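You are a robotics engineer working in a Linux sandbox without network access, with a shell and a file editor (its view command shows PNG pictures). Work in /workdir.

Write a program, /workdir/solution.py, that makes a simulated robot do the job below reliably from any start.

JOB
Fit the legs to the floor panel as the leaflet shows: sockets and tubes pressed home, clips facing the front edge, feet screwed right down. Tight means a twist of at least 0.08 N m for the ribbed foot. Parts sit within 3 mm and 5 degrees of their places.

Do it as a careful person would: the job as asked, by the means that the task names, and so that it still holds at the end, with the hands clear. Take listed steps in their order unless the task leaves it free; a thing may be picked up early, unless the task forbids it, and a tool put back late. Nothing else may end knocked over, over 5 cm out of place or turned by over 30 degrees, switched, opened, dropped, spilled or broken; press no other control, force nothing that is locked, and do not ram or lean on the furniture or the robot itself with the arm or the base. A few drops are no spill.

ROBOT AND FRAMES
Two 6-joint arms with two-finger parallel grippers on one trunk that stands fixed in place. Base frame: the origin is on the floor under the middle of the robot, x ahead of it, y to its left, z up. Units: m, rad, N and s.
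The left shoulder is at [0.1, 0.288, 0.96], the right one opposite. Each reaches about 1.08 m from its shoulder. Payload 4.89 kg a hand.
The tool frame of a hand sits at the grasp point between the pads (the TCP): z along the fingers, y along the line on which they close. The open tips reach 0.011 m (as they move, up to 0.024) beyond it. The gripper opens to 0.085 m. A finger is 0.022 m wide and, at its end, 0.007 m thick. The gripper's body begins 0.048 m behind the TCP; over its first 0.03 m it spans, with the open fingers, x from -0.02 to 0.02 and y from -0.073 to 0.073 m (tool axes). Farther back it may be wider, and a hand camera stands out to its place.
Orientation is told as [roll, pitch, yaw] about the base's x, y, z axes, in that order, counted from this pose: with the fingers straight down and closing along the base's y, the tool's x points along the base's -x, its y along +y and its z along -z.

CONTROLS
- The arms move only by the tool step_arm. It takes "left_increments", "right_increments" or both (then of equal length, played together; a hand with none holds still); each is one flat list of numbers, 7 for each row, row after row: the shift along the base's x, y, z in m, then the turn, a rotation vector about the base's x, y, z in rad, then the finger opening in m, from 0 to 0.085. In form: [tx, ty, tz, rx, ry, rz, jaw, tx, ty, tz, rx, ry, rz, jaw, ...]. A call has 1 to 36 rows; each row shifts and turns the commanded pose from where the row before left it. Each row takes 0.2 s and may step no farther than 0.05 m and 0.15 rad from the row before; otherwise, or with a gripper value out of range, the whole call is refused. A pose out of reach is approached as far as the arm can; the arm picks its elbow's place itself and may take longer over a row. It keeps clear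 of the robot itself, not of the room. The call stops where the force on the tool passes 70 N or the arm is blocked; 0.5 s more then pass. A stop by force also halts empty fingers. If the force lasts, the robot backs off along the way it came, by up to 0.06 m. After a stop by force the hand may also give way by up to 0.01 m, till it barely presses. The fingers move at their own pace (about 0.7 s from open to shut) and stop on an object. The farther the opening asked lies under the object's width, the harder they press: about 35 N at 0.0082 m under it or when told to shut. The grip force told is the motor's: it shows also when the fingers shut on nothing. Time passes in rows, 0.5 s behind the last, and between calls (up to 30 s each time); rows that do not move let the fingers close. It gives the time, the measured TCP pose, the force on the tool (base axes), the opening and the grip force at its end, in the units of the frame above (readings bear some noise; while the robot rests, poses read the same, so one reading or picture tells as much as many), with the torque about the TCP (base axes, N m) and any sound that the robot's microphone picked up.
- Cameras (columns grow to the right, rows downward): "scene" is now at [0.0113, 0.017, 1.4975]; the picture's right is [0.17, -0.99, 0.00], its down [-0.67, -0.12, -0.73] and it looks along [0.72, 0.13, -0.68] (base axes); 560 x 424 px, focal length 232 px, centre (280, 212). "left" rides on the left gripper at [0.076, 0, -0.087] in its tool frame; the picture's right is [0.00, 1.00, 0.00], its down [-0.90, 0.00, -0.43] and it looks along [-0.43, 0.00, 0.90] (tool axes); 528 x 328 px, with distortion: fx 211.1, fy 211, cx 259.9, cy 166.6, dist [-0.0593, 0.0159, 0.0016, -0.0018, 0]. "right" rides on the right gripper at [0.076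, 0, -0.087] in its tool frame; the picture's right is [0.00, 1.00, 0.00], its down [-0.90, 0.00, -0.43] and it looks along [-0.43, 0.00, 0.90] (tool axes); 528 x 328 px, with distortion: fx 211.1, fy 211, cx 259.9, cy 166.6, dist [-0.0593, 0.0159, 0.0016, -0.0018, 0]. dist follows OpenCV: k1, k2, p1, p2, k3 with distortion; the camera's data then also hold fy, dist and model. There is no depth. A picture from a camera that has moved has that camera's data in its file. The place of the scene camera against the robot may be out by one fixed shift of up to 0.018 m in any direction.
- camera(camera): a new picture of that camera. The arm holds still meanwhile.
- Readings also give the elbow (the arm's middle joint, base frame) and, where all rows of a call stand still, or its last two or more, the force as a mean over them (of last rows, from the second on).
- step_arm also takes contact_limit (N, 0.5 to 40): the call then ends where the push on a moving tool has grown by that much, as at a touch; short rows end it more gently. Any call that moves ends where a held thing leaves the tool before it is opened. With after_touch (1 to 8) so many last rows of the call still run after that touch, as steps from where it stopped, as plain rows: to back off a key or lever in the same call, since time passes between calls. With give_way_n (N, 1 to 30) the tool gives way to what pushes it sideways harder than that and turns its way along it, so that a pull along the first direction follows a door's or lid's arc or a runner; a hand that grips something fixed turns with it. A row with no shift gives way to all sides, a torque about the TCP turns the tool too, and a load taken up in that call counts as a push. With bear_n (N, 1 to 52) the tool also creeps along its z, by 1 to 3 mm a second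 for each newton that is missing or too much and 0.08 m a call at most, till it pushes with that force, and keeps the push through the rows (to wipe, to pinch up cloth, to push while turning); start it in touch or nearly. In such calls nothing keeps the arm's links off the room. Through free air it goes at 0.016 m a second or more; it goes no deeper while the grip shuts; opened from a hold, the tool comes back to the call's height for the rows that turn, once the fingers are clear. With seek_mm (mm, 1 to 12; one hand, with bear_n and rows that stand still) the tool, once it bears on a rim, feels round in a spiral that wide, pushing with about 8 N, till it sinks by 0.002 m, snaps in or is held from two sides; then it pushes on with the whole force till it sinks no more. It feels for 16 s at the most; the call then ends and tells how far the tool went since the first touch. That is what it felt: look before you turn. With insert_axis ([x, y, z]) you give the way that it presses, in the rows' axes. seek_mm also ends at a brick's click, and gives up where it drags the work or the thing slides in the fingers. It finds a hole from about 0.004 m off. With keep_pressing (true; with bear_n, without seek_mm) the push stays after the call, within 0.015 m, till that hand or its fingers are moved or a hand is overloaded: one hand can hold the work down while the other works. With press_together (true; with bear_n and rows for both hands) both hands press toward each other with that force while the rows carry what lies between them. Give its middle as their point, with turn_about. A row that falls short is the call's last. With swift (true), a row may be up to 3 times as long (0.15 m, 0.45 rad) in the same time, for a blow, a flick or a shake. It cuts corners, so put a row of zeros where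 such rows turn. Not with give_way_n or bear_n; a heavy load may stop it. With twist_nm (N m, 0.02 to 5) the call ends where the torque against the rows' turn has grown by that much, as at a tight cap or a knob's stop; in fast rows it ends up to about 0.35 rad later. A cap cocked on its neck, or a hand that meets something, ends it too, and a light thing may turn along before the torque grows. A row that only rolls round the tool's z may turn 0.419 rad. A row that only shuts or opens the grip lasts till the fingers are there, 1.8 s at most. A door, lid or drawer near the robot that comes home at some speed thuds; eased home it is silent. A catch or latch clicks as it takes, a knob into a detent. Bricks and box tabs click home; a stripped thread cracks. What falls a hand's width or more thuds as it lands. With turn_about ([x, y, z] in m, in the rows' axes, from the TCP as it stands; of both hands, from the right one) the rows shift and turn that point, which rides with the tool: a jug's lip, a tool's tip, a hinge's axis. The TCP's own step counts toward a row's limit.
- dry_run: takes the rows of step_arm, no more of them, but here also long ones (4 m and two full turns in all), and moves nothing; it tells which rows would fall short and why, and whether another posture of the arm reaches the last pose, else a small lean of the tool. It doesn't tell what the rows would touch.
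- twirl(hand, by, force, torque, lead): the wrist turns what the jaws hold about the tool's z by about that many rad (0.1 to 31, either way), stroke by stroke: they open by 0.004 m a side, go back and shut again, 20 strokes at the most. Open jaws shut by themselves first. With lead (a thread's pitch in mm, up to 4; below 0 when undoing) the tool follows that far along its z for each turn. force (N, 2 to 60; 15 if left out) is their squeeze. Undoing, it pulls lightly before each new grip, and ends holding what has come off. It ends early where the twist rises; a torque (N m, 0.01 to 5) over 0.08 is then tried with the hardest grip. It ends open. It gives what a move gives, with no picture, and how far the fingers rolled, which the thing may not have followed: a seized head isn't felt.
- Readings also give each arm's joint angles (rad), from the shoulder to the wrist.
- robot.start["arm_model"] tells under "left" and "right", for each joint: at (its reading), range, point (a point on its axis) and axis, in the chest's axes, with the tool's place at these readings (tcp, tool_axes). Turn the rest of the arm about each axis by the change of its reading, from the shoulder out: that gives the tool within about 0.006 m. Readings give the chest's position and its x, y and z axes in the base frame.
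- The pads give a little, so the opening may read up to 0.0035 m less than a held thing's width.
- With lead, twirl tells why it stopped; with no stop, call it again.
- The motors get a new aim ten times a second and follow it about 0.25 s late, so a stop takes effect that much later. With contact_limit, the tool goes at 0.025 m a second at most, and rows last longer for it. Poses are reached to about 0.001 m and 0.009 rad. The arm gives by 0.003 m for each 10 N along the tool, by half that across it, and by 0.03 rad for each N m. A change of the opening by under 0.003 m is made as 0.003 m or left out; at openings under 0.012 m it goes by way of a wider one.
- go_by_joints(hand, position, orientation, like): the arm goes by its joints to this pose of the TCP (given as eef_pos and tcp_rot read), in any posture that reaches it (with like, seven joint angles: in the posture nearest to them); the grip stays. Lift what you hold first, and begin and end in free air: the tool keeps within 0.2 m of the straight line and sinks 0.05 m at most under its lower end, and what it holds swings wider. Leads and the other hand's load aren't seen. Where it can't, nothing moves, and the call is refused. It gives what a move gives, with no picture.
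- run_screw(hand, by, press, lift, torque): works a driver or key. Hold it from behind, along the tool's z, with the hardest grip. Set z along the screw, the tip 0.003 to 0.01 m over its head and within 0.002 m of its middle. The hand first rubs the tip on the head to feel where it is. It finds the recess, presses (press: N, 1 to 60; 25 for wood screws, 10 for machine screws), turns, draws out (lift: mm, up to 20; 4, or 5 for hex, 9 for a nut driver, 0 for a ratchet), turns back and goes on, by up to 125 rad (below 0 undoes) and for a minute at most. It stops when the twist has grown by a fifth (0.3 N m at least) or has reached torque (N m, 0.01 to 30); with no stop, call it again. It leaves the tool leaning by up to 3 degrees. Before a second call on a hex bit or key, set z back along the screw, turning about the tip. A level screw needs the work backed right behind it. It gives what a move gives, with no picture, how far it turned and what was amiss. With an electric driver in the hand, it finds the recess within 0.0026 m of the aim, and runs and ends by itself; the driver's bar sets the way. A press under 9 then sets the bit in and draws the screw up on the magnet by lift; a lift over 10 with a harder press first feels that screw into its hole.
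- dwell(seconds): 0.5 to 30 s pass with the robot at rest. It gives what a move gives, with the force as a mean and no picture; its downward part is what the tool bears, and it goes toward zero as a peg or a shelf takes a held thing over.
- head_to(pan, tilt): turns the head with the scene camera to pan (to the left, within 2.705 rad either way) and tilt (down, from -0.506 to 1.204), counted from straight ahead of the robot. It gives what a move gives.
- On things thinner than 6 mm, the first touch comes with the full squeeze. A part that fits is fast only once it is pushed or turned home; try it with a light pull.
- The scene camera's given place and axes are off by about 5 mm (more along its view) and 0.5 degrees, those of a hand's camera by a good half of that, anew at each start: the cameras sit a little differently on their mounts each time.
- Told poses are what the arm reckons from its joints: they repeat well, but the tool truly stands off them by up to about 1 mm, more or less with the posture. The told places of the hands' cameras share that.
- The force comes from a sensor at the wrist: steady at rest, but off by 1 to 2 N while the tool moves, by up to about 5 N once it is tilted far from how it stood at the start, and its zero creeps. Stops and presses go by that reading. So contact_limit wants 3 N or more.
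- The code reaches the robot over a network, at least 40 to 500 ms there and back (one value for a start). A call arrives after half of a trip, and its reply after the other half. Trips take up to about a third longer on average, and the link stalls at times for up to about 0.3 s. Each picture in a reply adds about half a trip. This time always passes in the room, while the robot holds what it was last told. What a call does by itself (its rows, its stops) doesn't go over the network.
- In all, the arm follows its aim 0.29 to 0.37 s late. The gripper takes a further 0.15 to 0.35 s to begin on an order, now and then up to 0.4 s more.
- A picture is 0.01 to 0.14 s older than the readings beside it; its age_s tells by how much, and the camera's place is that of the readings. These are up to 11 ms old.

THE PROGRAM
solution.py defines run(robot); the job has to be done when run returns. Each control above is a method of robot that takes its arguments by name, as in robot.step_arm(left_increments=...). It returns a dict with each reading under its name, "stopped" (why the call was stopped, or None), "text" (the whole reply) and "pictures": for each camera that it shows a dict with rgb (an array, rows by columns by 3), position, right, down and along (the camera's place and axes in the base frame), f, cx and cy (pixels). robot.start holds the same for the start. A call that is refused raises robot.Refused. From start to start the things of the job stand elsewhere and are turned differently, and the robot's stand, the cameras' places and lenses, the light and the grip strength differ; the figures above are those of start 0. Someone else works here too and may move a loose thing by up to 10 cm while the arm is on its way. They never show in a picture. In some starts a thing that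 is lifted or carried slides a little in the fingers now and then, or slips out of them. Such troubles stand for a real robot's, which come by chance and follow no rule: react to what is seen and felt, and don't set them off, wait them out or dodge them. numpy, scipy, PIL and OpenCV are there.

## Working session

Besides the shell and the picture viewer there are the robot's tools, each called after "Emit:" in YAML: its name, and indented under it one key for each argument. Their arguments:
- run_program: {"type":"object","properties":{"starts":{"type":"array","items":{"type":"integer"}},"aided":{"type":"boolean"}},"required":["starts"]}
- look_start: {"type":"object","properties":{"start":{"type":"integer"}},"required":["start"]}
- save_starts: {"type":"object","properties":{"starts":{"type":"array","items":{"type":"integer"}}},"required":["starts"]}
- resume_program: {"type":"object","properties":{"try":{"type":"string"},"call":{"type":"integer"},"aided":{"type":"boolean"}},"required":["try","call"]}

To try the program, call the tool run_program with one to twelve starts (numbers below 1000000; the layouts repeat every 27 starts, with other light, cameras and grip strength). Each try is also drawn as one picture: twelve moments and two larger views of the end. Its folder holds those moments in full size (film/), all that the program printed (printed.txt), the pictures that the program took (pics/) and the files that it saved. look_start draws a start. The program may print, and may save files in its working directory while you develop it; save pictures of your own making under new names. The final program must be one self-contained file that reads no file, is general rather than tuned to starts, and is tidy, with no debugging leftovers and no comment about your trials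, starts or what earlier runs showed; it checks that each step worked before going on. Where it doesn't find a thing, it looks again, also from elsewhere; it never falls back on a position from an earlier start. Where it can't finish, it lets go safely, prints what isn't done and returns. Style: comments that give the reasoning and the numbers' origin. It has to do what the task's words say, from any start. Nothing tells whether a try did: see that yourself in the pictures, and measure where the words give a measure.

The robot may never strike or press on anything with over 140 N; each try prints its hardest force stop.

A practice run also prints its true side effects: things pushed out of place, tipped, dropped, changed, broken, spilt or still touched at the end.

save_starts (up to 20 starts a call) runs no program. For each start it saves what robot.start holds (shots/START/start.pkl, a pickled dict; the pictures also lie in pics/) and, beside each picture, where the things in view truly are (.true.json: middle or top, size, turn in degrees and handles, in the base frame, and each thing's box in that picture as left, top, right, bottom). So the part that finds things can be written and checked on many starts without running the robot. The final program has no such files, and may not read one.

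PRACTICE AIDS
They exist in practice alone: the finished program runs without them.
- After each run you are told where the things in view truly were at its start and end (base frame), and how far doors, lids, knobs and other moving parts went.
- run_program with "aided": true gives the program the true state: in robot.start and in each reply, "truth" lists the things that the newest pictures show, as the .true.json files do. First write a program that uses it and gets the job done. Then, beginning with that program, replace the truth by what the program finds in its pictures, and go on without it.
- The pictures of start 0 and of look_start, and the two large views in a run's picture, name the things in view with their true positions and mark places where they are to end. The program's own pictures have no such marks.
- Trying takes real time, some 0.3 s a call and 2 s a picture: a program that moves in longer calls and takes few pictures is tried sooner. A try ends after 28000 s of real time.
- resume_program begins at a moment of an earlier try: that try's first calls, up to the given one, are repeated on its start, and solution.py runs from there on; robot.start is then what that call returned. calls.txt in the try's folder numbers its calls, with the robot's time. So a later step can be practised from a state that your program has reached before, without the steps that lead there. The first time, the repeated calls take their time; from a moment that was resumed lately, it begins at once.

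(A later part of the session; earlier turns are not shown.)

```bash
cd /workdir && for s in 9 ; do echo == $s; awk '/^foot/{f=1} f' runs/025_start$s/log.txt | grep -v -E "CHANGED|twist -?0.0" | cut -c1-150 | head -45; done; grep -n -B12 -A3 "STOP" runs/025_start4/log.txt | cut -c1-170
```

```text
== 9
foot rear right
    439.6 l hover | [ 0.8193 -0.0425  0.8404] h-0.37 l5.6 F[-0.1 -0.2  0.6] o0.0745
    449.4 l held [ 0.2 -0.3  0.5] tilt 0 dyaw 0.0 | [0.8901 0.0856 0.9808] h-0.21 l6.1 F[-0.8 -0.5 -0.7] o0.0541
    452.6 l miss [0.  1.  0.1] | [0.8903 0.0844 0.9242] h-0.20 l5.9 F[0.1 0.3 0.4] o0.0541
    455.4 l touch -0.1 mm high | [0.8913 0.0848 0.9162] h-0.20 l5.9 F[-0.7  0.1  0.3] o0.0541
    456.8 l strokes 0.17 0.92 -1.68 | [0.8913 0.0848 0.9162] h-0.20 l5.7 F[ 0.  -0.4  0.3] o0.0663
    464.3 l top -0.2 | [0.8951 0.0924 0.9341] h0.91 l10.0 F[-1.   0.7  1.4] o0.0364
      [call 265 469.5 heard 'pop']
    469.5 l left 14.1 sank 1.9 [ 2.3 -0.2  4.6] | [0.8891 0.0764 0.9322] h-1.69 l10.3 F[ 1.1 -0.4  5. ] o0.0364
    480.3 l left 12.6 sank 1.5 [2.3 0.  3.7] | [0.889  0.0761 0.9307] h-1.69 l10.4 F[ 1.1 -0.2  4.1] o0.0364
    491.1 l left 11.0 sank 1.6 [ 2.3 -0.3  3.7] | [0.8885 0.077  0.9291] h-1.69 l10.1 F[ 1.1 -0.5  4.1] o0.0364
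    501.9 l left 9.7 sank 1.3 [2.4 0.2 3.5] | [0.8889 0.0765 0.9278] h-1.69 l10.1 F[1.2 0.  3.9] o0.0364
    512.6 l left 8.0 sank 1.7 [ 2.  -0.5  4.2] | [0.8891 0.0766 0.9261] h-1.69 l10.4 F[ 0.8 -0.7  4.6] o0.0364
    523.4 l left 6.4 sank 1.6 [3.  0.3 4.7] | [0.8892 0.0763 0.9245] h-1.69 l10.4 F[1.8 0.1 5.1] o0.0364
    534.2 l left 5.1 sank 1.3 [ 2.  -0.1  3.1] | [0.8886 0.0765 0.9232] h-1.69 l10.0 F[ 0.8 -0.3  3.5] o0.0364
    545.0 l left 3.5 sank 1.6 [ 3.  -0.1  4.2] | [0.889  0.076  0.9216] h-1.69 l10.3 F[ 1.8 -0.3  4.6] o0.0364
    556.0 l left 1.9 sank 1.6 [ 2.4 -0.3  3.9] | [0.8889 0.0764 0.92  ] h-1.69 l9.9 F[ 1.2 -0.5  4.3] o0.0364
    566.8 l left 0.3 sank 1.6 [ 3.3 -0.4  4.4] | [0.889  0.0762 0.9184] h-1.68 l10.2 F[ 2.1 -0.6  4.8] o0.0364
    577.6 l left -0.2 sank 0.5 [ 1.8 -0.6  5.1] | [0.8884 0.0765 0.9179] h-1.69 l10.0 F[ 0.6 -0.8  5.5] o0.0364
    697.5 l sounds ['pop'] | [0.8903 0.0838 0.8983] h-0.68 l9.8 F[-0.3 -0.6 -0.1] o0.0680
   PANEL [0.82, 0.219, 0.761] -90.0
   -> [('socket', [0.89, 0.084, 0.778], -78.0, 0), ('tube', [0.89, 0.084, 0.827], -64.0, 0), ('foot', [0.89, 0.084, 0.881], -58.0, 0)]
foot rear left
    703.0 l hover | [0.8195 0.4823 0.8408] h0.25 l0.3 F[0.  0.3 0.9] o0.0741
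    714.8 l held [-0.1  0.8  0.1] tilt 0 dyaw 0.0 | [0.8902 0.3545 0.9796] h0.10 l-0.0 F[ 0.1  0.1 -0.4] o0.0530
    718.0 l miss [-0.2 -0.5  0.3] | [0.8905 0.3549 0.9234] h0.10 l-0.0 F[-0.2 -0.1  0.4] o0.0530
    721.7 l touch 0.7 mm high | [0.8905 0.3539 0.9164] h0.10 l-0.1 F[-0.5  0.5  0.9] o0.0530
    723.1 l strokes 0.00 2.92 -2.73 | [0.8907 0.3537 0.9155] h0.10 l-0.1 F[ 0.  -0.3  0.4] o0.0656
    733.2 l top -0.3 | [0.8896 0.3542 0.9322] h2.92 l-0.0 F[-0.1 -0.4  1.2] o0.0357
      [call 396 738.4 heard 'pop']
    738.4 l left 12.5 sank 3.5 [-1.1  0.4  3.8] | [0.8899 0.3539 0.9287] h-2.73 l-0.2 F[-1.2 -0.1  4. ] o0.0360
      [call 397 746.4 heard 'snap']
    749.2 l left 9.0 sank 3.5 [-0.8  0.4  3.7] | [0.8897 0.3543 0.9252] h-2.73 l-0.0 F[-0.9 -0.1  3.9] o0.0360
    760.0 l left 5.5 sank 3.5 [0.2 2.  3.5] | [0.8895 0.3544 0.9217] h-2.73 l-0.2 F[0.1 1.5 3.7] o0.0360
    770.8 l left 2.0 sank 3.5 [-0.1  2.2  4.3] | [0.8896 0.3549 0.9182] h-2.73 l-0.3 F[-0.2  1.7  4.5] o0.0360
    781.5 l left 0.1 sank 1.9 [-0.1  0.1  4.9] | [0.8896 0.3538 0.9163] h-2.73 l-0.1 F[-0.2 -0.4  5.1] o0.0360
    792.3 l left 0.1 sank 0.0 [-0.1  0.4  3.2] | [0.8893 0.3541 0.9163] h-2.73 l-0.0 F[-0.2 -0.1  3.4] o0.0360
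      [call 410 803.2 heard 'pop']
      [call 421 816.5 heard 'snap']
    825.1 l twist 0.95 | [0.8902 0.3543 0.898 ] h0.55 l0.1 F[ 0.3 -0.2  0.1] o0.0541
    826.7 l sounds ['pop', 'snap', 'pop', 'snap'] | [0.8902 0.3542 0.8979] h0.52 l0.1 F[ 0.2  0.1 -0.4] o0.0683
   -> [('socket', [0.89, 0.354, 0.778], -100.0, 0), ('tube', [0.89, 0.354, 0.827], -166.0, 0), ('foot', [0.89, 0.354, 0.881], -148.0, 0)]
foot front right
    838.2 r hover | [ 0.8193 -0.1374  0.8395] h0.18 l-0.0 F[-0.7  0.1  0.1] o0.0745
    848.6 r held [-0.1 -0.4  0.5] tilt 1 dyaw 0.0 | [0.7492 0.0842 0.9796] h0.45 l-0.1 F[ 0.5  0.2 -0.6] o0.0527
1-{'name': 'plinth clip', 'centre': [0.905, 0.559, 0.766], 'size': [0.044, 0.056, 0.028], 'yaw': 96.0, 'tilt': 0, 'foot_top_z': [0.752, 0.78]}
2-{'name': 'plinth clip', 'centre': [0.913, -0.208, 0.766], 'size': [0.044, 0.056, 0.028], 'yaw': -90.0, 'tilt': 0, 'foot_top_z': [0.752, 0.78]}
3-14 parts
4-socket rear right
5-     86.4 l hover | [ 0.727  -0.0914  0.8269] h-0.48 l5.8 F[ 0.1  1.  -0.9] o0.0625
6:      [call 43 96.5 STOP stopped in row 7 (left hand): the held thing left the tool; the commanded pose is now the measured one]
7-TROUBLE the left arm was stopped: stopped in row 7 (left hand): the held thing left the tool; the commanded pose is now the measured one
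8-   load at trouble 0.0
9-   CHANGED lost 48 0.1354 {'name': 'leg socket', 'centre': [0.771, -0.059, 0.771], 'yaw': -108.0, 'tilt': 26, 'foot_top_z': [0.737, 0.806]}
```

```bash
cd /workdir && cat src/exp_base.py src/exp1.py src/exp2.py src/exp3.py src/exp4.py; grep -c twirl runs/0*/calls.txt; grep -h twirl runs/0*/calls.txt | cut -c1-200 | head -30
```

```text
def restore(robot, done):
    j = Job(Spy(robot)); j.panel = Body([.82, .17, .77]); c = j.panel.origin
    j.pegs = [c + [.095, y, .006] for y in (.24, .305, -.24, -.305)]
    for leg in j.legs:
        for k in done:
            if k is not CLIP or leg.front: leg.parts[k.name] = Part(k, j.seat(leg, k.home), turn(UP*np.pi))
    return j
def M(arm): return np.array(arm.reading[arm.side + '_moment'])
class Lab:
    def __init__(s, robot, k):
        s.j = j = restore(robot, (SOCKET, TUBE, CLIP)); s.arm = j.arms[0]; s.leg = j.legs[k]; s.z = FOOT.home + THREAD; s.pops = 0
        j.loose = [Part(FOOT, [.82, .17 + y, .802]) for y in (.262, .357, -.357)]
        j.legs[0].parts['foot'] = Part(FOOT, j.seat(j.legs[0], FOOT.home + THREAD))
    def state(s): return s.arm.sounds[-1] if s.arm.sounds else 'snap'
    def truth(s):
        s.j.robot.camera(camera='left'); T = [t for t in s.j.robot.truth if gap_xy(t['centre'], s.j.seat(s.leg, 0)) < .01]
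        print('   ', [(t['name'], t['centre'], t['yaw']) for t in T])
        for t in T:
            if 'foot' in t['name']: s.z = t['foot_top_z'][1] - .77
    def grab(s, h=0):
        arm = s.arm; arm.go(Pose(s.j.seat(s.leg, s.z - FOOT.pinch), h, 0), jaw=.066, within=.0008)
        s.zero = arm.weigh(); s.m0 = M(arm); arm.set_jaws(0); arm.weigh(); s.p0 = arm.pose.point; s.show('grabbed')
    def show(s, tag):
        arm = s.arm; print('     ', tag, ((arm.pose.point - s.p0)*1000).round(1), (arm.force - s.zero).round(1), (M(arm) - s.m0).round(2), arm.opening, s.state())
    def release(s):
        s.arm.set_jaws(.066); print('    open', s.state())
        if s.state() == 'pop': s.rearm()
    def rearm(s):
        arm, j = s.arm, s.j; p = Pose(j.seat(s.leg, s.z - FOOT.pinch), 0, 0)
        arm.go(p, jaw=.066); arm.set_jaws(0); arm.nudge(UP*.006); arm.feel_to(p.shifted(-UP*.003)); print('   lowered', s.state()); arm.set_jaws(.066)
        h, zero = j.touch_top(arm, s.leg, s.z, p); ok = j.press(arm, zero); arm.go(arm.pose.shifted(UP*.01)); arm.set_jaws(.066); print('   REARM top', round(h - s.z, 4), ok, arm.sounds)
        if not arm.sounds: arm.sounds = ['pop']
def run(robot):
    j = restore(robot, (SOCKET, TUBE, CLIP)); arm = j.arms[0]
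    j.loose = [Part(FOOT, [.82, .17 + y, .802]) for y in (.262, .357, -.357)]
    j.legs[0].parts['foot'] = Part(FOOT, j.seat(j.legs[0], FOOT.home + THREAD))
    arm.go(j.within_reach(arm, arm.pose.shifted(UP*.05)))
    # free air
    j.travel(arm, Pose(np.array([.8, .3, .97]), 0, 0))
    for i in range(5): arm.nudge([.0002, 0, 0]); print('small', arm.tool.origin, arm.reading['left_tcp_rot'])
    for i in range(4): arm.nudge([0, 0, 0]); print('zero', arm.tool.origin, arm.reading['left_tcp_rot'])
    for i in range(5): arm.nudge([0, .003*(-1)**i, 0]); print('3mm', arm.tool.origin, arm.reading['left_tcp_rot'])
    for n, d in ((1, .05), (1, .14), (7, .14), (3, .4)):
        for i in range(5): arm.run_rows([[0, 0, 0, 0, 0, d*(-1)**i, arm.jaw]]*n); print('turn', n, d, arm.tool.origin, arm.reading['left_tcp_rot'])
    leg = j.legs[1]
    arm, put = j.fetch(j.loose[0], leg); j.bring_over(arm, leg, put)
    arm.feel_to(arm.pose.shifted(-UP*.014)); j.let_go(arm, .066)
    home = Pose(j.seat(leg, FOOT.home + THREAD - FOOT.pinch), 0, 0)
    def state(): return arm.sounds[-1] if arm.sounds else 'snap'
    for down in (0, 8, 16):
        for d in ([1, 0, 0], [0, 1, 0], [-1, 0, 0]):
            arm.go(home, jaw=.066, within=.0005)
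            for i in range(2): arm.nudge(home.point - arm.pose.point)
            zero = arm.weigh(); m0 = M(arm); arm.set_jaws(0); arm.bear(down, zero); arm.bear(down, zero)
            p0 = arm.pose.point; log(arm, 'down %d dir %s start %s' % (down, d, state())); n = 0
            while n < 12 and state() == 'snap':
                arm.nudge(np.array(d)*.0003); n += 1
                print('      ', n, ((arm.pose.point - p0)*1000).round(1), (arm.force - zero).round(1), (M(arm) - m0).round(2))
            while n > 0:
                arm.nudge(-np.array(d)*.0003*min(n, 2)); n -= 2
            print('      back', state(), ((arm.pose.point - p0)*1000).round(1), (arm.force - zero).round(1), (M(arm) - m0).round(2))
            arm.set_jaws(.066); print('      open', state())
            if state() != 'snap':
                h, zero = j.touch_top(arm, leg, FOOT.home + THREAD, home); print('      top', h - FOOT.home - THREAD, j.press(arm, zero))
                arm.go(arm.pose.shifted(UP*.01)); arm.set_jaws(.066)
                if not arm.sounds: arm.sounds = ['pop']
def run(robot):
    j = restore(robot, (SOCKET, TUBE, CLIP)); arm = j.arms[0]
    j.loose = [Part(FOOT, [.82, .17 + y, .802]) for y in (.262, .357, -.357)]
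    leg = j.legs[0]
    def state(): return arm.sounds[-1] if arm.sounds else 'snap'
    def strokes(leg, lean, first, last, plan):
        turned = 0
        for down, seg, opt in plan:
            left = max(0, THREAD - PITCH*turned/2/np.pi)
            arm.go(Pose(j.seat(leg, FOOT.home + left - FOOT.pinch), first, lean), jaw=.066, within=.0008)
            zero = arm.weigh(); m0 = M(arm); arm.set_jaws(0); arm.bear(down, zero); arm.weigh()
            p0 = arm.pose; log(arm, 'down %d seg %.1f %s start %s' % (down, seg, opt, state()))
            n = int(round((first - last)/seg)); prev = p0.tool
            for i in range(n):
                rows = []; m = int(seg/.1)
                for k in range(m):
                    a = (i + (k + 1)/m)*(first - last)/n
                    t = Pose(p0.point - UP*PITCH*a/2/np.pi, p0.heading - a, p0.lean).tool
                    rows.append([*(t.origin - prev.origin), *Rotation.from_matrix(t.axes @ prev.axes.T).as_rotvec(), 0]); prev = t
                arm.run_rows(rows, **opt)
                print('      ', '%.1f' % (turned + a), ((arm.pose.point - p0.point + UP*PITCH*a/2/np.pi)*1000).round(1), (arm.force - zero).round(1), (M(arm) - m0).round(2), state())
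            turned += first - last
            arm.set_jaws(.066); print('      open', state())
            if state() != 'snap':
                h, zero = j.touch_top(arm, leg, FOOT.home + left, Pose(p0.point, (first + last)/2, lean)); print('      top', h - FOOT.home, j.press(arm, zero))
                arm.go(arm.pose.shifted(UP*.01)); arm.set_jaws(.066)
                if not arm.sounds: arm.sounds = ['pop']
        j.look_at_leg(arm, leg)
    strokes(leg, .26, .72, -1.58, [(6, .45, {}), (10, .45, {}), (14, .45, {}), (10, 2.3, {}), (14, 2.3, {}), (14, 2.3, dict(twist_nm=.12)), (10, 2.3, dict(twist_nm=.12)), (17, 2.3, {}), (14, 2.3, {}), (14, 2.3, {}), (14, .3, {}), (14, .3, {})])
def run(robot):
    j = restore(robot, (SOCKET, TUBE, CLIP)); arm = j.arms[0]
    j.loose = [Part(FOOT, [.82, .17 + y, .802]) for y in (.262, .357, -.357)]
    def state(): return arm.sounds[-1] if arm.sounds else 'snap'
    # fingertips on the foot
    leg = j.legs[0]; leg.parts['foot'] = Part(FOOT, j.seat(leg, FOOT.home + THREAD))
    lean = .2; jaw = .036; edge = np.array([0.011, 0, tip_reach(jaw)])
    def at(z, h):
        p = Pose(np.zeros(3), h, lean); return p.shifted(j.seat(leg, z) - p.tool.to_base(edge))
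    z = FOOT.home + THREAD
    arm.go(arm.pose.shifted(UP*.03))
    for push in (10, 20, 20):
        arm.go(at(z + .006, .4), jaw=jaw); zero = arm.weigh(); m0 = M(arm)
        arm.feel_to(at(z - .006, .4)); z = arm.tool.to_base(edge)[2] - .77; arm.bear(push, zero); arm.bear(push, zero)
        print('top', round(z - FOOT.home, 4), arm.force - zero, arm.opening)
        for s in range(3):
            rows = []
            for k in range(6):
                a, b = at(0, .4 - .1*(6*s + k)).tool, at(-.1*PITCH/2/np.pi, .4 - .1*(6*s + k + 1)).tool
                rows.append([*(b.origin - a.origin), 0, 0, -.1, jaw])
            arm.run_rows(rows); print('     ', (arm.force - zero).round(1), (M(arm) - m0).round(2), arm.opening, state())
        arm.nudge(UP*.018); j.robot.camera(camera='left'); print([(t['name'], t['centre'], t['yaw']) for t in j.robot.truth if gap_xy(t['centre'], j.seat(leg, 0)) < .01])
    arm.go(j.within_reach(arm, arm.pose.shifted(UP*.03)))
    def trial(leg, down, row, n, name):
        arm.go(Pose(j.seat(leg, TUBE.home - TUBE.pinch), 0, 0), jaw=.044, within=.0008)
        zero = arm.weigh(); m0 = M(arm); arm.set_jaws(0); arm.bear(down, zero); arm.weigh(); p0 = arm.pose.point; r0 = np.array(arm.reading['left_tcp_rot'])
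        print(name, 'down', down, state(), (arm.force - zero).round(1)); k = 0
        while k < n and state() == 'snap':
            arm.run_rows([list(row) + [0]]); k += 1
            print('      ', k, ((arm.pose.point - p0)*1000).round(1), (arm.reading['left_tcp_rot'] - r0).round(3), (arm.force - zero).round(1), (M(arm) - m0).round(2))
        if k: arm.run_rows([list(-np.array(row)) + [0]]*k)
        arm.set_jaws(.044); print('    open', state())
    leg = j.legs[1]; arm.sounds.clear(); j.travel(arm, Pose(j.seat(leg, .14), 0, 0), .044)
    trial(leg, 8, [.0007, 0, 0, 0, 0, 0], 5, 'side')
    trial(leg, 8, [0, 0, 0, .005, 0, 0], 7, 'roll')
    trial(leg, 8, [0, 0, 0, 0, .005, 0], 7, 'pitch')
    trial(leg, 8, [0, 0, 0, 0, 0, -.03], 5, 'twist')
    trial(leg, 0, [.0007, 0, 0, 0, 0, 0], 5, 'side')
    leg = j.legs[3]; arm.sounds.clear(); j.travel(arm, Pose(j.seat(leg, .14), 0, 0), .044)
    for i in range(5):
        trial(leg, 0, [0, 0, .0007, 0, 0, 0], 9, 'pull')
        if state() != 'snap':
            h, zero = j.touch_top(arm, leg, TUBE.home, Pose(arm.pose.point, 0, 0)); ok = j.press(arm, zero); print('      top', h - TUBE.home, ok)
            arm.go(arm.pose.shifted(UP*.01)); arm.set_jaws(.044)
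            if not ok: arm.sounds = ['pop']; break
    if state() != 'snap':
        for lift in (.006, .035):
            p = Pose(j.seat(leg, TUBE.home - TUBE.pinch), 0, 0); arm.go(p, jaw=.044); arm.set_jaws(0); arm.go(p.shifted(UP*lift)); arm.feel_to(p.shifted(-UP*.003)); arm.set_jaws(.044)
            h, zero = j.touch_top(arm, leg, TUBE.home, p); ok = j.press(arm, zero); print('  lift', lift, 'top', h - TUBE.home, ok)
            arm.go(arm.pose.shifted(UP*.01)); arm.set_jaws(.044)
            if ok: break
def run(robot):
    L = Lab(robot, 1); j, arm, leg = L.j, L.arm, L.leg
    arm.go(j.within_reach(arm, arm.pose.shifted(UP*.05)))
    arm, put = j.fetch(j.loose[0], leg); j.bring_over(arm, leg, put)
    arm.feel_to(arm.pose.shifted(-UP*.014)); j.let_go(arm, .066)
    print('placed at call', j.robot.calls)
    L.grab(1); arm.bear(8, L.zero); arm.run_rows([[0, 0, -.1*PITCH/2/np.pi, 0, 0, -.1, 0]]*10); L.show('turned'); L.release(); L.truth()
    for rep in range(2):
        L.grab()
        for k in range(9):
            if L.state() == 'pop': break
            arm.nudge([0, 0, -.001]); L.show('down')
        L.release()
    for d in ([1, 0, 0], [0, 1, 0]):
        L.grab(); arm.bear(6, L.zero)
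        for k in range(5):
            if L.state() == 'pop': break
            arm.nudge(np.array(d)*.0007); L.show('side')
        L.release()
    for down in (0, 3, 6, 10):
        L.grab(1.5); arm.bear(down, L.zero); L.show('bear %d' % down)
        for k in range(8):
            if L.state() == 'pop': break
            arm.run_rows([[0, 0, -.1*PITCH/2/np.pi, 0, 0, -.1, 0]]*4); L.show('turn')
        L.release(); L.truth()
runs/004_start1/calls.txt:0
runs/005_start1/calls.txt:0
runs/006_start1/calls.txt:0
runs/007_start1/calls.txt:0
runs/008_start1/calls.txt:6
runs/009_start1/calls.txt:0
runs/010_start1/calls.txt:0
runs/011_start1/calls.txt:0
runs/012_start1/calls.txt:0
runs/013_start1/calls.txt:0
runs/014_start1/calls.txt:0
runs/015_start1/calls.txt:0
runs/016_start1/calls.txt:0
runs/017_start2/calls.txt:2
runs/018_start2/calls.txt:0
runs/019_start2/calls.txt:0
runs/020_start2/calls.txt:0
runs/021_start2/calls.txt:0
runs/022_start2/calls.txt:0
runs/023_start2/calls.txt:0
runs/024_start2/calls.txt:0
runs/025_start3/calls.txt:0
runs/025_start4/calls.txt:0
runs/025_start5/calls.txt:0
runs/025_start9/calls.txt:0
143 198.9 s twirl
146 217.0 s twirl
149 234.1 s twirl
152 250.6 s twirl
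155 271.8 s twirl
158 301.9 s twirl
254 364.6 s twirl
274 455.2 s twirl
```

```bash
cd /workdir && for r in 020 021 022 023; do echo == $r; cut -c1-75 runs/${r}_start2/printed.txt | head -60 | paste - - | cut -c1-160; done
```

```text
== 020
small [0.7996 0.2994 0.9823] [-0.002, -0.002, 0.005]	small [0.7996 0.2994 0.9823] [-0.002, -0.002, 0.005]
small [0.8005 0.2996 0.9822] [-0.002, -0.002, 0.005]	small [0.8005 0.2996 0.9822] [-0.002, -0.002, 0.005]
small [0.8005 0.2996 0.9822] [-0.002, -0.002, 0.005]	zero [0.8005 0.2996 0.9822] [-0.003, -0.002, 0.005]
zero [0.8005 0.2996 0.9822] [-0.002, -0.002, 0.005]	zero [0.8005 0.2996 0.9822] [-0.003, -0.002, 0.005]
zero [0.8005 0.2996 0.9822] [-0.002, -0.002, 0.005]	3mm [0.8008 0.3028 0.9823] [-0.002, -0.002, 0.005]
3mm [0.8007 0.2995 0.9822] [-0.003, -0.002, 0.005]	3mm [0.8006 0.3028 0.9825] [-0.002, -0.002, 0.005]
3mm [0.8004 0.2995 0.9821] [-0.003, -0.002, 0.005]	3mm [0.8009 0.3029 0.9823] [-0.002, -0.002, 0.005]
turn 1 0.05 [0.8009 0.3029 0.9823] [-0.002, -0.002, 0.056]	turn 1 0.05 [0.8009 0.3028 0.9823] [-0.003, -0.002, 0.009]
turn 1 0.05 [0.8009 0.3028 0.9823] [-0.003, -0.002, 0.053]	turn 1 0.05 [0.8009 0.3028 0.9823] [-0.003, -0.002, 0.007]
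turn 1 0.05 [0.8009 0.3028 0.9823] [-0.004, -0.002, 0.052]	turn 1 0.14 [0.8009 0.3027 0.9823] [-0.003, -0.002, 0.194]
turn 1 0.14 [0.8009 0.3027 0.9823] [-0.003, -0.002, 0.059]	turn 1 0.14 [0.8009 0.3026 0.9822] [-0.003, -0.002, 0.196]
turn 1 0.14 [0.8009 0.3026 0.9823] [-0.003, -0.002, 0.056]	turn 1 0.14 [0.8009 0.3026 0.9822] [-0.004, -0.001, 0.195]
turn 7 0.14 [0.8009 0.3025 0.9823] [-0.002, 0.0, 1.176]	turn 7 0.14 [0.8007 0.3033 0.9823] [-0.003, -0.002, 0.197]
turn 7 0.14 [0.8008 0.3028 0.9822] [-0.003, -0.002, 1.175]	turn 7 0.14 [0.8008 0.3028 0.9823] [-0.003, -0.002, 0.194]
turn 7 0.14 [0.8008 0.3026 0.9823] [-0.003, -0.002, 1.175]	turn 3 0.4 [0.8008 0.3026 0.9823] [-0.002, -0.001, 2.376]
turn 3 0.4 [0.8009 0.3025 0.9823] [-0.003, -0.001, 1.173]	turn 3 0.4 [0.8008 0.3026 0.9823] [-0.001, -0.002, 2.373]
turn 3 0.4 [0.8009 0.3024 0.9823] [-0.003, -0.003, 1.175]	turn 3 0.4 [0.8008 0.3025 0.9824] [-0.002, -0.004, 2.374]
    606.5 l hover | [0.8206 0.4329 0.8404] h0.19 l-0.1 F[-0.7  0.   0.3] o0	    620.6 l held [-0.7  0.8  0.3] tilt 0 dyaw 0.0 | [0.889  0.3051 0.9798] 
      [call 61 642.1 heard 'pop']	    645.4 l down 0 dir [1, 0, 0] start pop | [0.8902 0.3047 0.9142] h0.00 l
      back pop [0. 0. 0.] [0.6 0.3 0.6] [ 0.01  0.01 -0.01]	      [call 64 646.8 heard 'snap']
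      open snap	    658.0 l down 0 dir [0, 1, 0] start snap | [0.8901 0.3046 0.9144] h0.00 
       1 [0. 0. 0.] [0.2 0.5 0.1] [-0.05  0.04 -0.01]	       2 [-0.1  0.5  0.1] [ 0.3 -1.6 -2.6] [-0.15 -0.05 -0.01]
       3 [-0.5  0.6  0.9] [ 0.3 -0.8 -0.4] [-0.03 -0.01  0.01]	      [call 75 664.5 heard 'pop']
       4 [0.4 1.8 0.9] [-0.1 -0.4 -0.4] [ 0.08 -0.02  0.01]	      back pop [-0.2  0.5  0.7] [-0.2  0.1 -0.2] [ 0.   -0.03  0.  ]
      [call 78 669.1 heard 'snap']	      open snap
    680.5 l down 0 dir [-1, 0, 0] start snap | [0.8898 0.3052 0.9141] h0.00	       1 [ 0.  -0.1  0. ] [-0.2 -0.3  0.1] [ 0.04 -0.02  0.  ]
       2 [0. 0. 0.] [ 0.1 -0.2  0.1] [0.02 0.02 0.01]	       3 [ 0.  -0.1  0. ] [-0.1  0.   0.1] [ 0.   -0.01  0.  ]
       4 [-0.8 -0.4  0.2] [ 1.  -0.3  0.1] [ 0.02 -0.05  0.01]	       5 [-0.8 -0.4  0.2] [ 1.  -0.4  0.3] [ 0.02 -0.05  0.01]
       6 [-0.8 -0.4  0.2] [ 1.  -0.4 -0.1] [ 0.03 -0.04  0.01]	      [call 92 691.8 heard 'pop']
       7 [-2.   0.3  0.6] [ 0.  -0.1  1.1] [-0.01 -0.09  0.01]	      back pop [0.3 0.6 0.3] [-0.4  0.   0. ] [-0.03 -0.05  0.  ]
== 021
    557.0 l down 6 seg 0.5 {} start snap | [0.89   0.0352 0.9142] h0.72 l14	       0.5 [ 0.1 -0.1  0.2] [ 0.7 -0.8  4. ] [0.08 0.13 0.05] snap
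      [call 9 560.2 heard 'pop']	       0.9 [ 0.1 -0.4  0.1] [ 0.3 -0.6  4.1] [0.06 0.08 0.04] pop
       1.4 [-0.3 -0.3  0.3] [ 0.3 -0.4  3. ] [0.05 0.05 0.07] pop	       1.8 [-0.2 -0.6  0.5] [-0.1 -1.3  3.3] [-0.1   0.05  0.05] pop
       2.3 [-0.1 -0.2  0.4] [-0.4 -1.2  3.1] [-0.1   0.07  0.06] pop	      [call 13 566.9 heard 'snap']
      open snap	      [call 17 576.4 heard 'pop']
    579.6 l down 10 seg 0.5 {} start pop | [0.8899 0.0353 0.9126] h0.72 l15	       2.8 [ 0.2 -0.1 -0.2] [ 0.3 -0.7  7.7] [0.14 0.08 0.06] pop
       3.2 [ 0.4 -0.3 -0.2] [-0.2 -0.3  6.5] [0.2  0.15 0.08] pop	       3.7 [ 0.5 -0.4 -0.1] [ 0.6 -0.8  6.4] [ 0.18 -0.02  0.07] pop
       4.1 [ 0.6 -0.6  0.1] [-0.2 -1.2  6.5] [-0.04  0.08  0.08] pop	       4.6 [ 0.6 -0.  -0. ] [-0.9 -0.6  6.3] [-0.1   0.09  0.08] pop
      [call 25 589.5 heard 'snap']	      open snap
    602.3 l down 14 seg 0.5 {} start snap | [0.8906 0.035  0.9115] h0.72 l1	      [call 32 603.9 heard 'pop']
       5.1 [ 0.1  0.3 -0.1] [-1.  -0.1  9.5] [0.06 0.11 0.06] pop	       5.5 [0.2 0.1 0. ] [-1.3  0.   9.1] [0.14 0.17 0.08] pop
       6.0 [ 0.3 -0.1  0.3] [-1.1 -1.3  8. ] [-0.13  0.09  0.07] pop	       6.4 [ 0.4  0.1 -0. ] [-1.9 -1.1 10.8] [-0.09  0.27  0.08] pop
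       6.9 [-0.   0.5 -0.1] [-1.2 -1.1 10.2] [-0.05  0.22  0.07] pop	      open pop
      top 0.012110660684431451 False	    646.9 l down 10 seg 2.3 {} start pop | [0.8896 0.0351 0.9099] h0.72 l15
       9.2 [0.6 0.4 0.2] [ 1.1 -0.5  6.9] [-0.04  0.03  0.06] pop	      open pop
      top 0.010483274219370453 False	    689.9 l down 14 seg 2.3 {} start pop | [0.8904 0.0346 0.9082] h0.72 l14
       11.5 [ 0.6  0.6 -0. ] [-0.9  0.8  9.1] [-0.09  0.17  0.07] pop	      open pop
      top 0.00927449260598523 False	    730.2 l down 14 seg 2.3 {'twist_nm': 0.12} start pop | [0.8905 0.0352 0
       13.8 [ 0.4  0.8 -0.1] [-0.5 -0.8  9.3] [-0.12  0.22  0.07] pop	      open pop
      top 0.007692542745402209 False	    772.3 l down 10 seg 2.3 {'twist_nm': 0.12} start pop | [0.8901 0.0346 0
       16.1 [ 0.8  0.9 -0. ] [0.1 0.1 6.2] [-0.01  0.21  0.04] pop	      open pop
      top 0.0064698857893507045 False	    813.9 l down 17 seg 2.3 {} start pop | [0.89   0.035  0.9044] h0.72 l15
       18.4 [ 1.5  1.  -0.1] [-0.9 -0.2 10.8] [-0.12  0.05  0.08] pop	      open pop
      top 0.004765536849479668 False	    857.2 l down 14 seg 2.3 {} start pop | [0.8901 0.0345 0.9027] h0.72 l14
       20.7 [ 0.4  1.  -0. ] [ 0.1 -0.2  9.5] [0.02 0.19 0.07] pop	      open pop
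      top 0.0034701755509124466 False	    897.0 l down 14 seg 2.3 {} start pop | [0.8904 0.0352 0.9013] h0.72 l14
       23.0 [ 1.1  0.4 -0.1] [0.2 0.1 7.8] [-0.15  0.03  0.06] pop	      open pop
      [call 215 926.6 STOP stopped in row 4 (left hand): the held thing lef	      top 0.002079693778676228 False
    939.1 l down 14 seg 0.3 {} start pop | [0.8902 0.0354 0.9001] h0.72 l15	       23.3 [-0.1  0.2  0.1] [-0.3 -0.5 10.2] [0.14 0.14 0.03] pop
       23.6 [ 0.2 -0.3 -0. ] [ 0.2 -0.5  9.8] [ 0.25 -0.01  0.05] pop	       23.9 [0.5 0.6 0.1] [ 0.2 -0.6 10.1] [0.25 0.01 0.06] pop
== 022
top 0.0157 [-0.4 -0.4 10.1] 0.0368	      [0.3 0.4 9.6] [-0.1   0.17  0.01] 0.0368 snap
      [ 0.5 -0.9  9.3] [-0.15  0.26  0.01] 0.0368 snap	      [ 1.4 -3.   9.9] [-0.03  0.32  0.01] 0.0368 snap
[('leg socket', [0.89, 0.035, 0.778], -77.0), ('leg tube', [0.89, 0.035, 0.	      [call 16 573.5 heard 'pop']
top 0.0145 [-2.2  2.3 19.2] 0.0333	      [-0.9  1.6 18.9] [0.12 0.19 0.03] 0.0333 pop
      [ 1.8 -0.4 17.6] [0.13 0.15 0.07] 0.0333 pop	      [ 1.  -1.9 20.1] [0.12 0.2  0.07] 0.0333 pop
      [call 20 580.7 heard 'snap']	      [call 20 580.7 STOP stopped in row 4 (left hand): the held thing left
[('leg socket', [0.89, 0.035, 0.778], -77.0), ('leg tube', [0.89, 0.035, 0.	      [call 26 590.8 heard 'pop']
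top 0.0136 [-1.6  0.4 16.9] 0.0368	      [-1.2  0.  17.5] [-0.04  0.2   0.05] 0.0368 pop
      [-0.8 -0.9 18.7] [-0.07  0.34  0.05] 0.0368 pop	      [-1.1 -2.1 18.8] [0.06 0.4  0.06] 0.0368 pop
      [call 30 598.6 heard 'snap']	[('leg socket', [0.89, 0.035, 0.778], -77.0), ('leg tube', [0.89, 0.035, 0.
side down 8 snap [-1.3 -0.6  7. ]	       1 [ 0.2 -0.  -0. ] [0.    0.001 0.   ] [-4.5 -0.9  7.2] [0.03 0.08 0
       2 [ 1.1 -0.2 -0.3] [0.002 0.003 0.   ] [-6.   0.7  7.5] [0.04 0.12 0	       3 [ 1.4 -0.2 -0.2] [0.    0.003 0.   ] [-8.3  0.9  7.9] [0.02 0.1  0
       4 [ 1.3 -0.2 -0.2] [0.001 0.005 0.   ] [-7.8  0.9  7.6] [0.01 0.14 0	       5 [ 1.5 -0.2 -0.2] [0.001 0.006 0.   ] [-11.8   0.7   8.4] [0.04 0.0
    open snap	roll down 8 snap [-1.2 -0.7  5.1]
       1 [ 0.1 -0.4 -0. ] [ 0.003  0.    -0.001] [-1.3 -1.   6.5] [-0.18  0	       2 [ 0.1 -0.4 -0. ] [ 0.003  0.    -0.001] [-1.2 -0.9  6.6] [-0.21  0
       3 [ 0.1 -0.4 -0.1] [ 0.009 -0.004  0.003] [-1.4 -0.6  7. ] [-0.27  0	       4 [ 0.2 -0.5 -0.2] [ 0.014 -0.003  0.005] [-1.5 -0.5  4.8] [-0.43 -0
       5 [ 0.2 -0.5 -0.2] [ 0.014 -0.003  0.005] [-1.6 -0.5  4.7] [-0.43 -0	       6 [ 0.2 -0.4 -0.2] [ 0.015 -0.002  0.003] [-1.2 -2.5  4.8] [-0.54 -0
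       7 [ 0.2 -0.4 -0.2] [ 0.015 -0.002  0.003] [-0.9 -2.5  4.7] [-0.55 -0	    open snap
pitch down 8 snap [-1.   1.1  7.2]	       1 [0. 0. 0.] [0. 0. 0.] [-1.2  1.   7.1] [0.08 0.06 0.03]
       2 [ 0.2 -0.   0. ] [-0.002  0.002  0.   ] [-0.9  1.5  6.8] [ 0.   -0	       3 [ 0.2 -0.   0. ] [-0.002  0.003 -0.001] [-0.4  1.1  6.8] [ 0.07 -0
       4 [ 0.2 -0.1  0. ] [0.001 0.009 0.001] [-0.1  1.4  7. ] [ 0.04 -0.08	       5 [ 0.1 -0.1  0. ] [0.001 0.01  0.001] [1.5 1.4 6.2] [ 0.12 -0.14  0
       6 [0.1 0.  0. ] [0.001 0.019 0.003] [2.  1.6 6.4] [ 0.15 -0.12  0.02	       7 [0.1 0.  0. ] [0.001 0.019 0.003] [1.7 1.6 6.8] [ 0.13 -0.14  0.03
    open snap	twist down 8 snap [-0.8 -0.1  5.5]
       1 [ 0.1  0.1 -0.1] [-0.002 -0.002 -0.014] [-0.9  0.   7. ] [-0.04  0	       2 [ 0.3  0.  -0.2] [-0.004 -0.003 -0.045] [-0.3 -0.1  6.9] [-0.02  0
       3 [ 0.1  0.  -0.3] [-0.004  0.    -0.077] [0.1 0.5 5.5] [-0.04  0.03	       4 [ 0.2 -0.1 -0.4] [ 0.    -0.003 -0.108] [2.2 0.5 5.4] [-0.15  0.02
       5 [ 0.2 -0.  -0.5] [ 0.    -0.002 -0.141] [2.6 0.1 5.3] [0.01 0.07 0	    open snap
side down 0 snap [0.  0.1 0.1]	       1 [0.3 0.  0. ] [0.002 0.004 0.   ] [-2.3 -0.6  0.5] [0.   0.07 0.02
       2 [0.3 0.  0. ] [0.002 0.004 0.   ] [-2.5 -0.4  0.1] [-0.03  0.06  0	      [call 97 691.5 heard 'pop']
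       3 [1.5 0.4 0.3] [-0.002  0.005  0.   ] [-2.   0.   0.8] [-0.16  0.17	      [call 99 694.4 heard 'snap']
    open snap	pull down 0 snap [0.3 0.  0.4]
== 023
    551.1 l hover | [0.8197 0.4319 0.8405] h0.20 l0.3 F[-1.1  0.3  0.8] o0.	    562.0 l held [ 0.4 -0.4  0.4] tilt 1 dyaw 0.0 | [0.8912 0.3038 0.9796] 
      [call 14 568.5 heard 'pop']	      [call 15 569.9 heard 'snap']
placed at call 15	      grabbed [0. 0. 0.] [-0.4 -0.2 -0.1] [ 0.03 -0.05 -0.01] 0.0541 snap
      turned [ 0.6 -0.4 -0.7] [-0.4 -0.4  6.2] [ 0.06 -0.16  0.01] 0.0541 s	    open snap
    [('leg socket', [0.89, 0.305, 0.778], -100.0), ('leg tube', [0.89, 0.30	      grabbed [0. 0. 0.] [-0.4  0.1  2.4] [-0.04 -0.06  0.01] 0.0541 snap
      down [0. 0. 0.] [0.  0.  2.5] [-0.02  0.    0.01] 0.0541 snap	      down [0. 0. 0.] [-0.1  0.1  4.2] [-0.01  0.03  0.01] 0.0541 snap
      down [ 0.  -0.1  0. ] [-0.2  0.2  6. ] [-0.02  0.04  0.01] 0.0541 sna	      down [ 0.1 -0.1 -0.1] [-0.4  0.3  7.7] [-0.01  0.06  0.  ] 0.0541 sna
      down [ 0.1 -0.1 -0.1] [-0.7  0.3  9.6] [0.   0.05 0.01] 0.0541 snap	      down [ 0.2 -0.1 -0.1] [-0.8  0.2 11.2] [-0.01  0.07  0.  ] 0.0541 sna
      down [ 0.2 -0.2 -0.1] [-1.3  0.  12.9] [0.   0.04 0.  ] 0.0541 snap	      down [ 0.1 -0.  -0.1] [-1.1 -0.6 17.2] [-0.12  0.13  0.01] 0.0541 sna
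      down [ 0.1 -0.2 -0.1] [-0.9 -0.1 17.2] [-0.04  0.06 -0.01] 0.0541 sna	    open snap
      grabbed [0. 0. 0.] [-0.3  0.   0.4] [-0.01 -0.05  0.01] 0.0541 snap	      down [-0.1  0.   0. ] [-0.4  0.   2.7] [ 0.   -0.07  0.01] 0.0541 sna
      down [-0.1 -0.1  0. ] [-0.3 -0.2  4.5] [ 0.06 -0.03  0.01] 0.0541 sna	      down [-0.1 -0.1  0. ] [-0.4  0.3  6.1] [-0.01  0.01  0.  ] 0.0541 sna
      down [ 0.  -0.1 -0.1] [-0.7  0.1  8. ] [0.01 0.01 0.01] 0.0541 snap	      down [ 0.  -0.1 -0.1] [-0.9  0.   9.7] [0.03 0.03 0.  ] 0.0541 snap
      down [ 0.1 -0.1 -0.1] [-1.   0.  11.3] [0.03 0.05 0.  ] 0.0541 snap	      down [ 0.1 -0.2 -0.1] [-1.4  0.3 13.2] [0.   0.06 0.  ] 0.0541 snap
      down [ 0.2 -0.2 -0.1] [-1.8  0.2 15. ] [0.01 0.04 0.  ] 0.0541 snap	      down [ 0.3 -0.2 -0.1] [-2.2  0.4 16.4] [0.   0.05 0.01] 0.0541 snap
    open snap	      [call 62 644.2 heard 'pop']
      grabbed [0. 0. 0.] [ 0.1 -0.4  0. ] [-0.01  0.02  0.02] 0.0541 pop	      [call 65 649.3 heard 'snap']
    open snap	      grabbed [0. 0. 0.] [-0.3  0.3  0.2] [ 0.01 -0.05 -0.02] 0.0541 snap
      side [ 0.1 -0.  -0. ] [-0.7  0.3  4. ] [ 0.   -0.01 -0.02] 0.0541 sna	      side [0.1 0.5 0.2] [-0.5 -0.5  5.5] [-0.11  0.01 -0.02] 0.0541 snap
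      side [0.1 0.6 0.2] [-0.5 -1.3  5.6] [-0.09 -0.01 -0.02] 0.0541 snap	      [call 76 666.0 heard 'pop']
      side [0.1 1.2 0.1] [-0.3 -2.4  5.1] [-0.23  0.01 -0.01] 0.0541 pop	      [call 77 667.8 heard 'snap']
    open snap	      grabbed [0. 0. 0.] [0.1 0.  0.2] [ 0.01 -0.01  0.03] 0.0538 snap
      bear 0 [0. 0. 0.] [ 0.2 -0.2  0.3] [ 0.03 -0.01  0.02] 0.0538 snap	      turn [-0.1  0.  -0.3] [-0.5 -0.1  0.4] [ 0.03 -0.02  0.04] 0.0538 sna
      turn [-0.5  0.  -0.3] [-0.6  0.3  2.6] [ 0.   -0.01  0.02] 0.0538 sna	      turn [-0.7  0.3 -0.5] [-0.4  0.3  3. ] [ 0.   -0.04  0.01] 0.0538 sna
      turn [-0.8  0.4 -0.8] [-0.3  1.5  2.8] [0.1  0.02 0.02] 0.0538 snap	      turn [-0.6  0.9 -1.1] [-0.3  2.7  3.4] [ 0.13 -0.04  0.02] 0.0538 sna
      [call 89 689.0 heard 'pop']	      turn [-0.8  0.1 -1.7] [ 0.1 -0.5  3.5] [ 0.04 -0.07  0.03] 0.0538 pop
    open pop	   lowered pop
   REARM top -0.0004 False []	    [('leg socket', [0.89, 0.305, 0.778], -100.0), ('leg tube', [0.89, 0.30
      grabbed [0. 0. 0.] [ 0.  -0.1  0. ] [ 0.02 -0.01  0.  ] 0.0538 pop	      bear 3 [ 0.1  0.  -0.1] [ 0.1 -0.1  3.3] [0.02 0.07 0.01] 0.0538 pop
    open pop	   lowered pop
```

```bash
cd /workdir && awk '/^pull down/{f=1} f' runs/022_start2/printed.txt | cut -c1-100 | paste - - | cut -c1-200; sed -n 1,30p runs/022_start2/printed.txt | cut -c1-260 | grep -E "tube|side"; grep -n -i -E "twirl|pop|snap|turned" runs/008_start1/printed.txt | cut -c1-330 | tail -32
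```

```text
pull down 0 snap [0.3 0.  0.4]	       1 [-0. -0. -0.] [0.    0.001 0.   ] [ 0.7 -0.3 -2.6] [0.   0.02 0.09]
       2 [-0.  -0.   0.1] [0.    0.001 0.   ] [ 0.  -0.4 -2.7] [0.01 0.01 0.09]	       3 [0.4 0.1 0.3] [0.    0.001 0.   ] [ 0.2 -0.7 -4.3] [ 0.04 -0.01  0.09]
       4 [0.4 0.1 0.7] [0.    0.001 0.   ] [-0.1 -0.9 -4.9] [0.03 0.04 0.08]	       5 [ 0.3 -0.1  1.6] [0.001 0.001 0.   ] [ 0.2 -1.2 -4.9] [0.06 0.1  0.09]
       6 [ 0.4 -0.2  2.1] [0.001 0.001 0.   ] [ 0.1 -0.8 -7.4] [0.06 0.08 0.08]	      [call 113 714.9 heard 'pop']
       7 [ 0.6 -0.4  4.5] [ 0.     0.001 -0.002] [ 0.6 -0.5 -0.7] [0.07 0.08 0.01]	    open pop
      [call 122 729.4 heard 'snap']	      top 0.0015002399993439969 True
pull down 0 snap [ 0.1 -0.5  0.1]	       1 [ 0.  -0.1  0. ] [0.    0.    0.002] [-0.1 -0.1 -2.8] [-0.01 -0.09  0.  ]
       2 [ 0.1 -0.3  0.4] [0.    0.002 0.002] [-0.1 -0.5 -4.4] [ 0.02 -0.05  0.  ]	       3 [ 0.1 -0.4  0.9] [0.002 0.002 0.002] [-0.5 -0.5 -4.8] [ 0.03 -0.04  0.02]
       4 [ 0.1 -0.6  1.5] [0.002 0.002 0.002] [-0.3 -0.7 -5.1] [ 0.07 -0.01  0.01]	      [call 135 747.8 heard 'pop']
       5 [ 0.6 -0.7  4.2] [0.002 0.    0.002] [-0.1 -0.3 -0.9] [ 0.03 -0.02  0.01]	    open pop
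      [call 147 766.0 heard 'snap']	      top 0.0015000479999839195 True
pull down 0 snap [0.1 0.5 0.1]	       1 [0. 0. 0.] [0. 0. 0.] [0.  0.7 0.1] [0.03 0.01 0.03]
       2 [0. 0. 0.] [0. 0. 0.] [ 0.5  0.3 -3.1] [0.01 0.   0.04]	       3 [0.  0.1 0. ] [0. 0. 0.] [ 0.4 -0.2 -5.8] [0.04 0.   0.04]
       4 [0.1 0.1 0.1] [0. 0. 0.] [-0.1 -0.3 -6.2] [ 0.01 -0.01  0.05]	       5 [0.  0.  0.5] [0. 0. 0.] [ 0.3 -0.7 -7.5] [0.03 0.02 0.04]
       6 [ 0.  -0.1  1. ] [0. 0. 0.] [ 0.1 -0.8 -8. ] [0.05 0.06 0.04]	       7 [ 0.2 -0.4  1.6] [0.002 0.    0.   ] [-0.3 -0.8 -8.1] [0.04 0.   0.04]
      [call 163 786.7 heard 'pop']	       8 [0.1 0.  5.8] [ 0.    -0.002 -0.002] [-0.2 -0.7 -1. ] [ 0.09 -0.04 -0.01]
    open pop	      [call 175 804.5 heard 'snap']
      top 0.001599999999999921 True	pull down 0 snap [ 0.   0.4 -0.1]
       1 [0. 0. 0.] [0. 0. 0.] [-0.1  0.5 -0.2] [0.   0.   0.03]	       2 [0. 0. 0.] [0. 0. 0.] [ 0.1  0.2 -2.9] [ 0.   -0.03  0.03]
       3 [0. 0. 0.] [0. 0. 0.] [ 0.3  0.  -6.1] [-0.01  0.01  0.02]	       4 [0.1 0.1 0. ] [0.    0.002 0.   ] [ 0.  -0.1 -6.4] [-0.02  0.01  0.03]
       5 [0.1 0.  0.5] [0.    0.002 0.   ] [-0.4 -0.2 -7.6] [-0.04 -0.01  0.02]	       6 [ 0.2 -0.2  1.2] [0.    0.002 0.   ] [-0.4 -0.5 -8.1] [ 0.   -0.01  0.03]
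       7 [ 0.2 -0.2  2. ] [0.002 0.002 0.   ] [-0.1 -1.1 -8.2] [0.05 0.08 0.03]	       8 [ 0.2 -0.3  2.4] [0.002 0.002 0.   ] [-0.3 -0.8 -8.2] [0.08 0.01 0.04]
      [call 192 825.4 heard 'pop']	       9 [ 0.7 -0.4  6.9] [ 0.     0.    -0.002] [ 0.9  0.4 -1.2] [-0.06  0.13  0.  ]
    open pop	      [call 201 840.4 heard 'snap']
      top 0.001399999999999943 True	pull down 0 snap [0.2 0.6 0.4]
       1 [0. 0. 0.] [0. 0. 0.] [0.4 0.  0. ] [0.03 0.03 0.04]	       2 [0.  0.1 0. ] [0. 0. 0.] [ 0.3 -0.2 -2.7] [0.03 0.03 0.03]
       3 [ 0.  -0.2  0.5] [0. 0. 0.] [-0.1 -0.3 -4.6] [0.   0.   0.04]	       4 [ 0.  -0.3  1. ] [0. 0. 0.] [-0.1 -0.8 -5. ] [0.05 0.02 0.05]
       5 [-0.  -0.4  1.6] [0.002 0.    0.   ] [-0.2 -0.8 -5.2] [0.08 0.04 0.05]	       6 [ 0.4 -0.5  2.3] [ 0.002  0.002 -0.002] [ 0.1 -1.2 -8.3] [ 0.1  -0.01  0.19]
       7 [ 0.5 -0.6  2.7] [ 0.003  0.003 -0.002] [ 0.4 -0.9 -8.2] [0.08 0.08 0.22]	      [call 217 863.0 heard 'pop']
       8 [0.2 0.3 5.7] [ 0.002  0.002 -0.009] [ 0.2 -0.3 -0.4] [ 0.04  0.02 -0.01]	    open pop
      [call 229 880.8 heard 'snap']	      top 0.0016000959998719727 True
[('leg socket', [0.89, 0.035, 0.778], -77.0), ('leg tube', [0.89, 0.035, 0.827], -124.0), ('ribbed foot', [0.89, 0.035, 0.896], 174.0)]
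[('leg socket', [0.89, 0.035, 0.778], -77.0), ('leg tube', [0.89, 0.035, 0.827], -124.0), ('ribbed foot', [0.89, 0.035, 0.895], 70.0)]
[('leg socket', [0.89, 0.035, 0.778], -77.0), ('leg tube', [0.89, 0.035, 0.827], -124.0), ('ribbed foot', [0.89, 0.035, 0.894], -32.0)]
side down 8 snap [-1.3 -0.6  7. ]
1:twirl t=198.9 left [0.7502, 0.3045, 0.9211] [0.004, -0.003, -0.012] F [0.3, 0.6, -0.2] M [-0.11, 0.01, -0.01] o 0.066 0.1 stop: None
2:['heard: snap', 'fingers rolled: 6.301', 'strokes: 4'] ['left_mean force', 'right_mean force', 'heard', 'fingers rolled', 'strokes']
6:twirl t=217.0 left [0.7498, 0.304, 0.9194] [0.009, -0.007, -0.723] F [0.2, 0.7, -0.4] M [-0.1, 0.03, 0.03] o 0.0531 29.5 stop: it has come off its thread and is still held
7:['heard: pop', 'fingers rolled: 3.84', 'strokes: 3', 'stopped: it has come off its thread and is still held'] ['heard', 'fingers rolled', 'strokes']
11:twirl t=234.1 left [0.7488, 0.3042, 0.9189] [0.007, -0.012, -0.337] F [0.5, 1.3, 0.0] M [-0.21, 0.09, 0.04] o 0.0531 29.7 stop: it has come off its thread and is still held
16:twirl t=250.6 left [0.7486, 0.3042, 0.9191] [-0.004, -0.017, 0.613] F [0.2, 1.0, 0.1] M [-0.18, 0.01, -0.03] o 0.0531 29.4 stop: it has come off its thread and is still held
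21:twirl t=271.8 left [0.7472, 0.3035, 0.9206] [0.005, 0.012, -2.527] F [-0.1, 1.0, -0.5] M [-0.17, -0.02, -0.02] o 0.066 0.1 stop: None
26:twirl t=301.9 left [0.7481, 0.3051, 0.9211] [0.009, 0.019, -2.524] F [0.4, 0.7, 0.2] M [-0.14, 0.04, -0.02] o 0.066 0.0 stop: None
```

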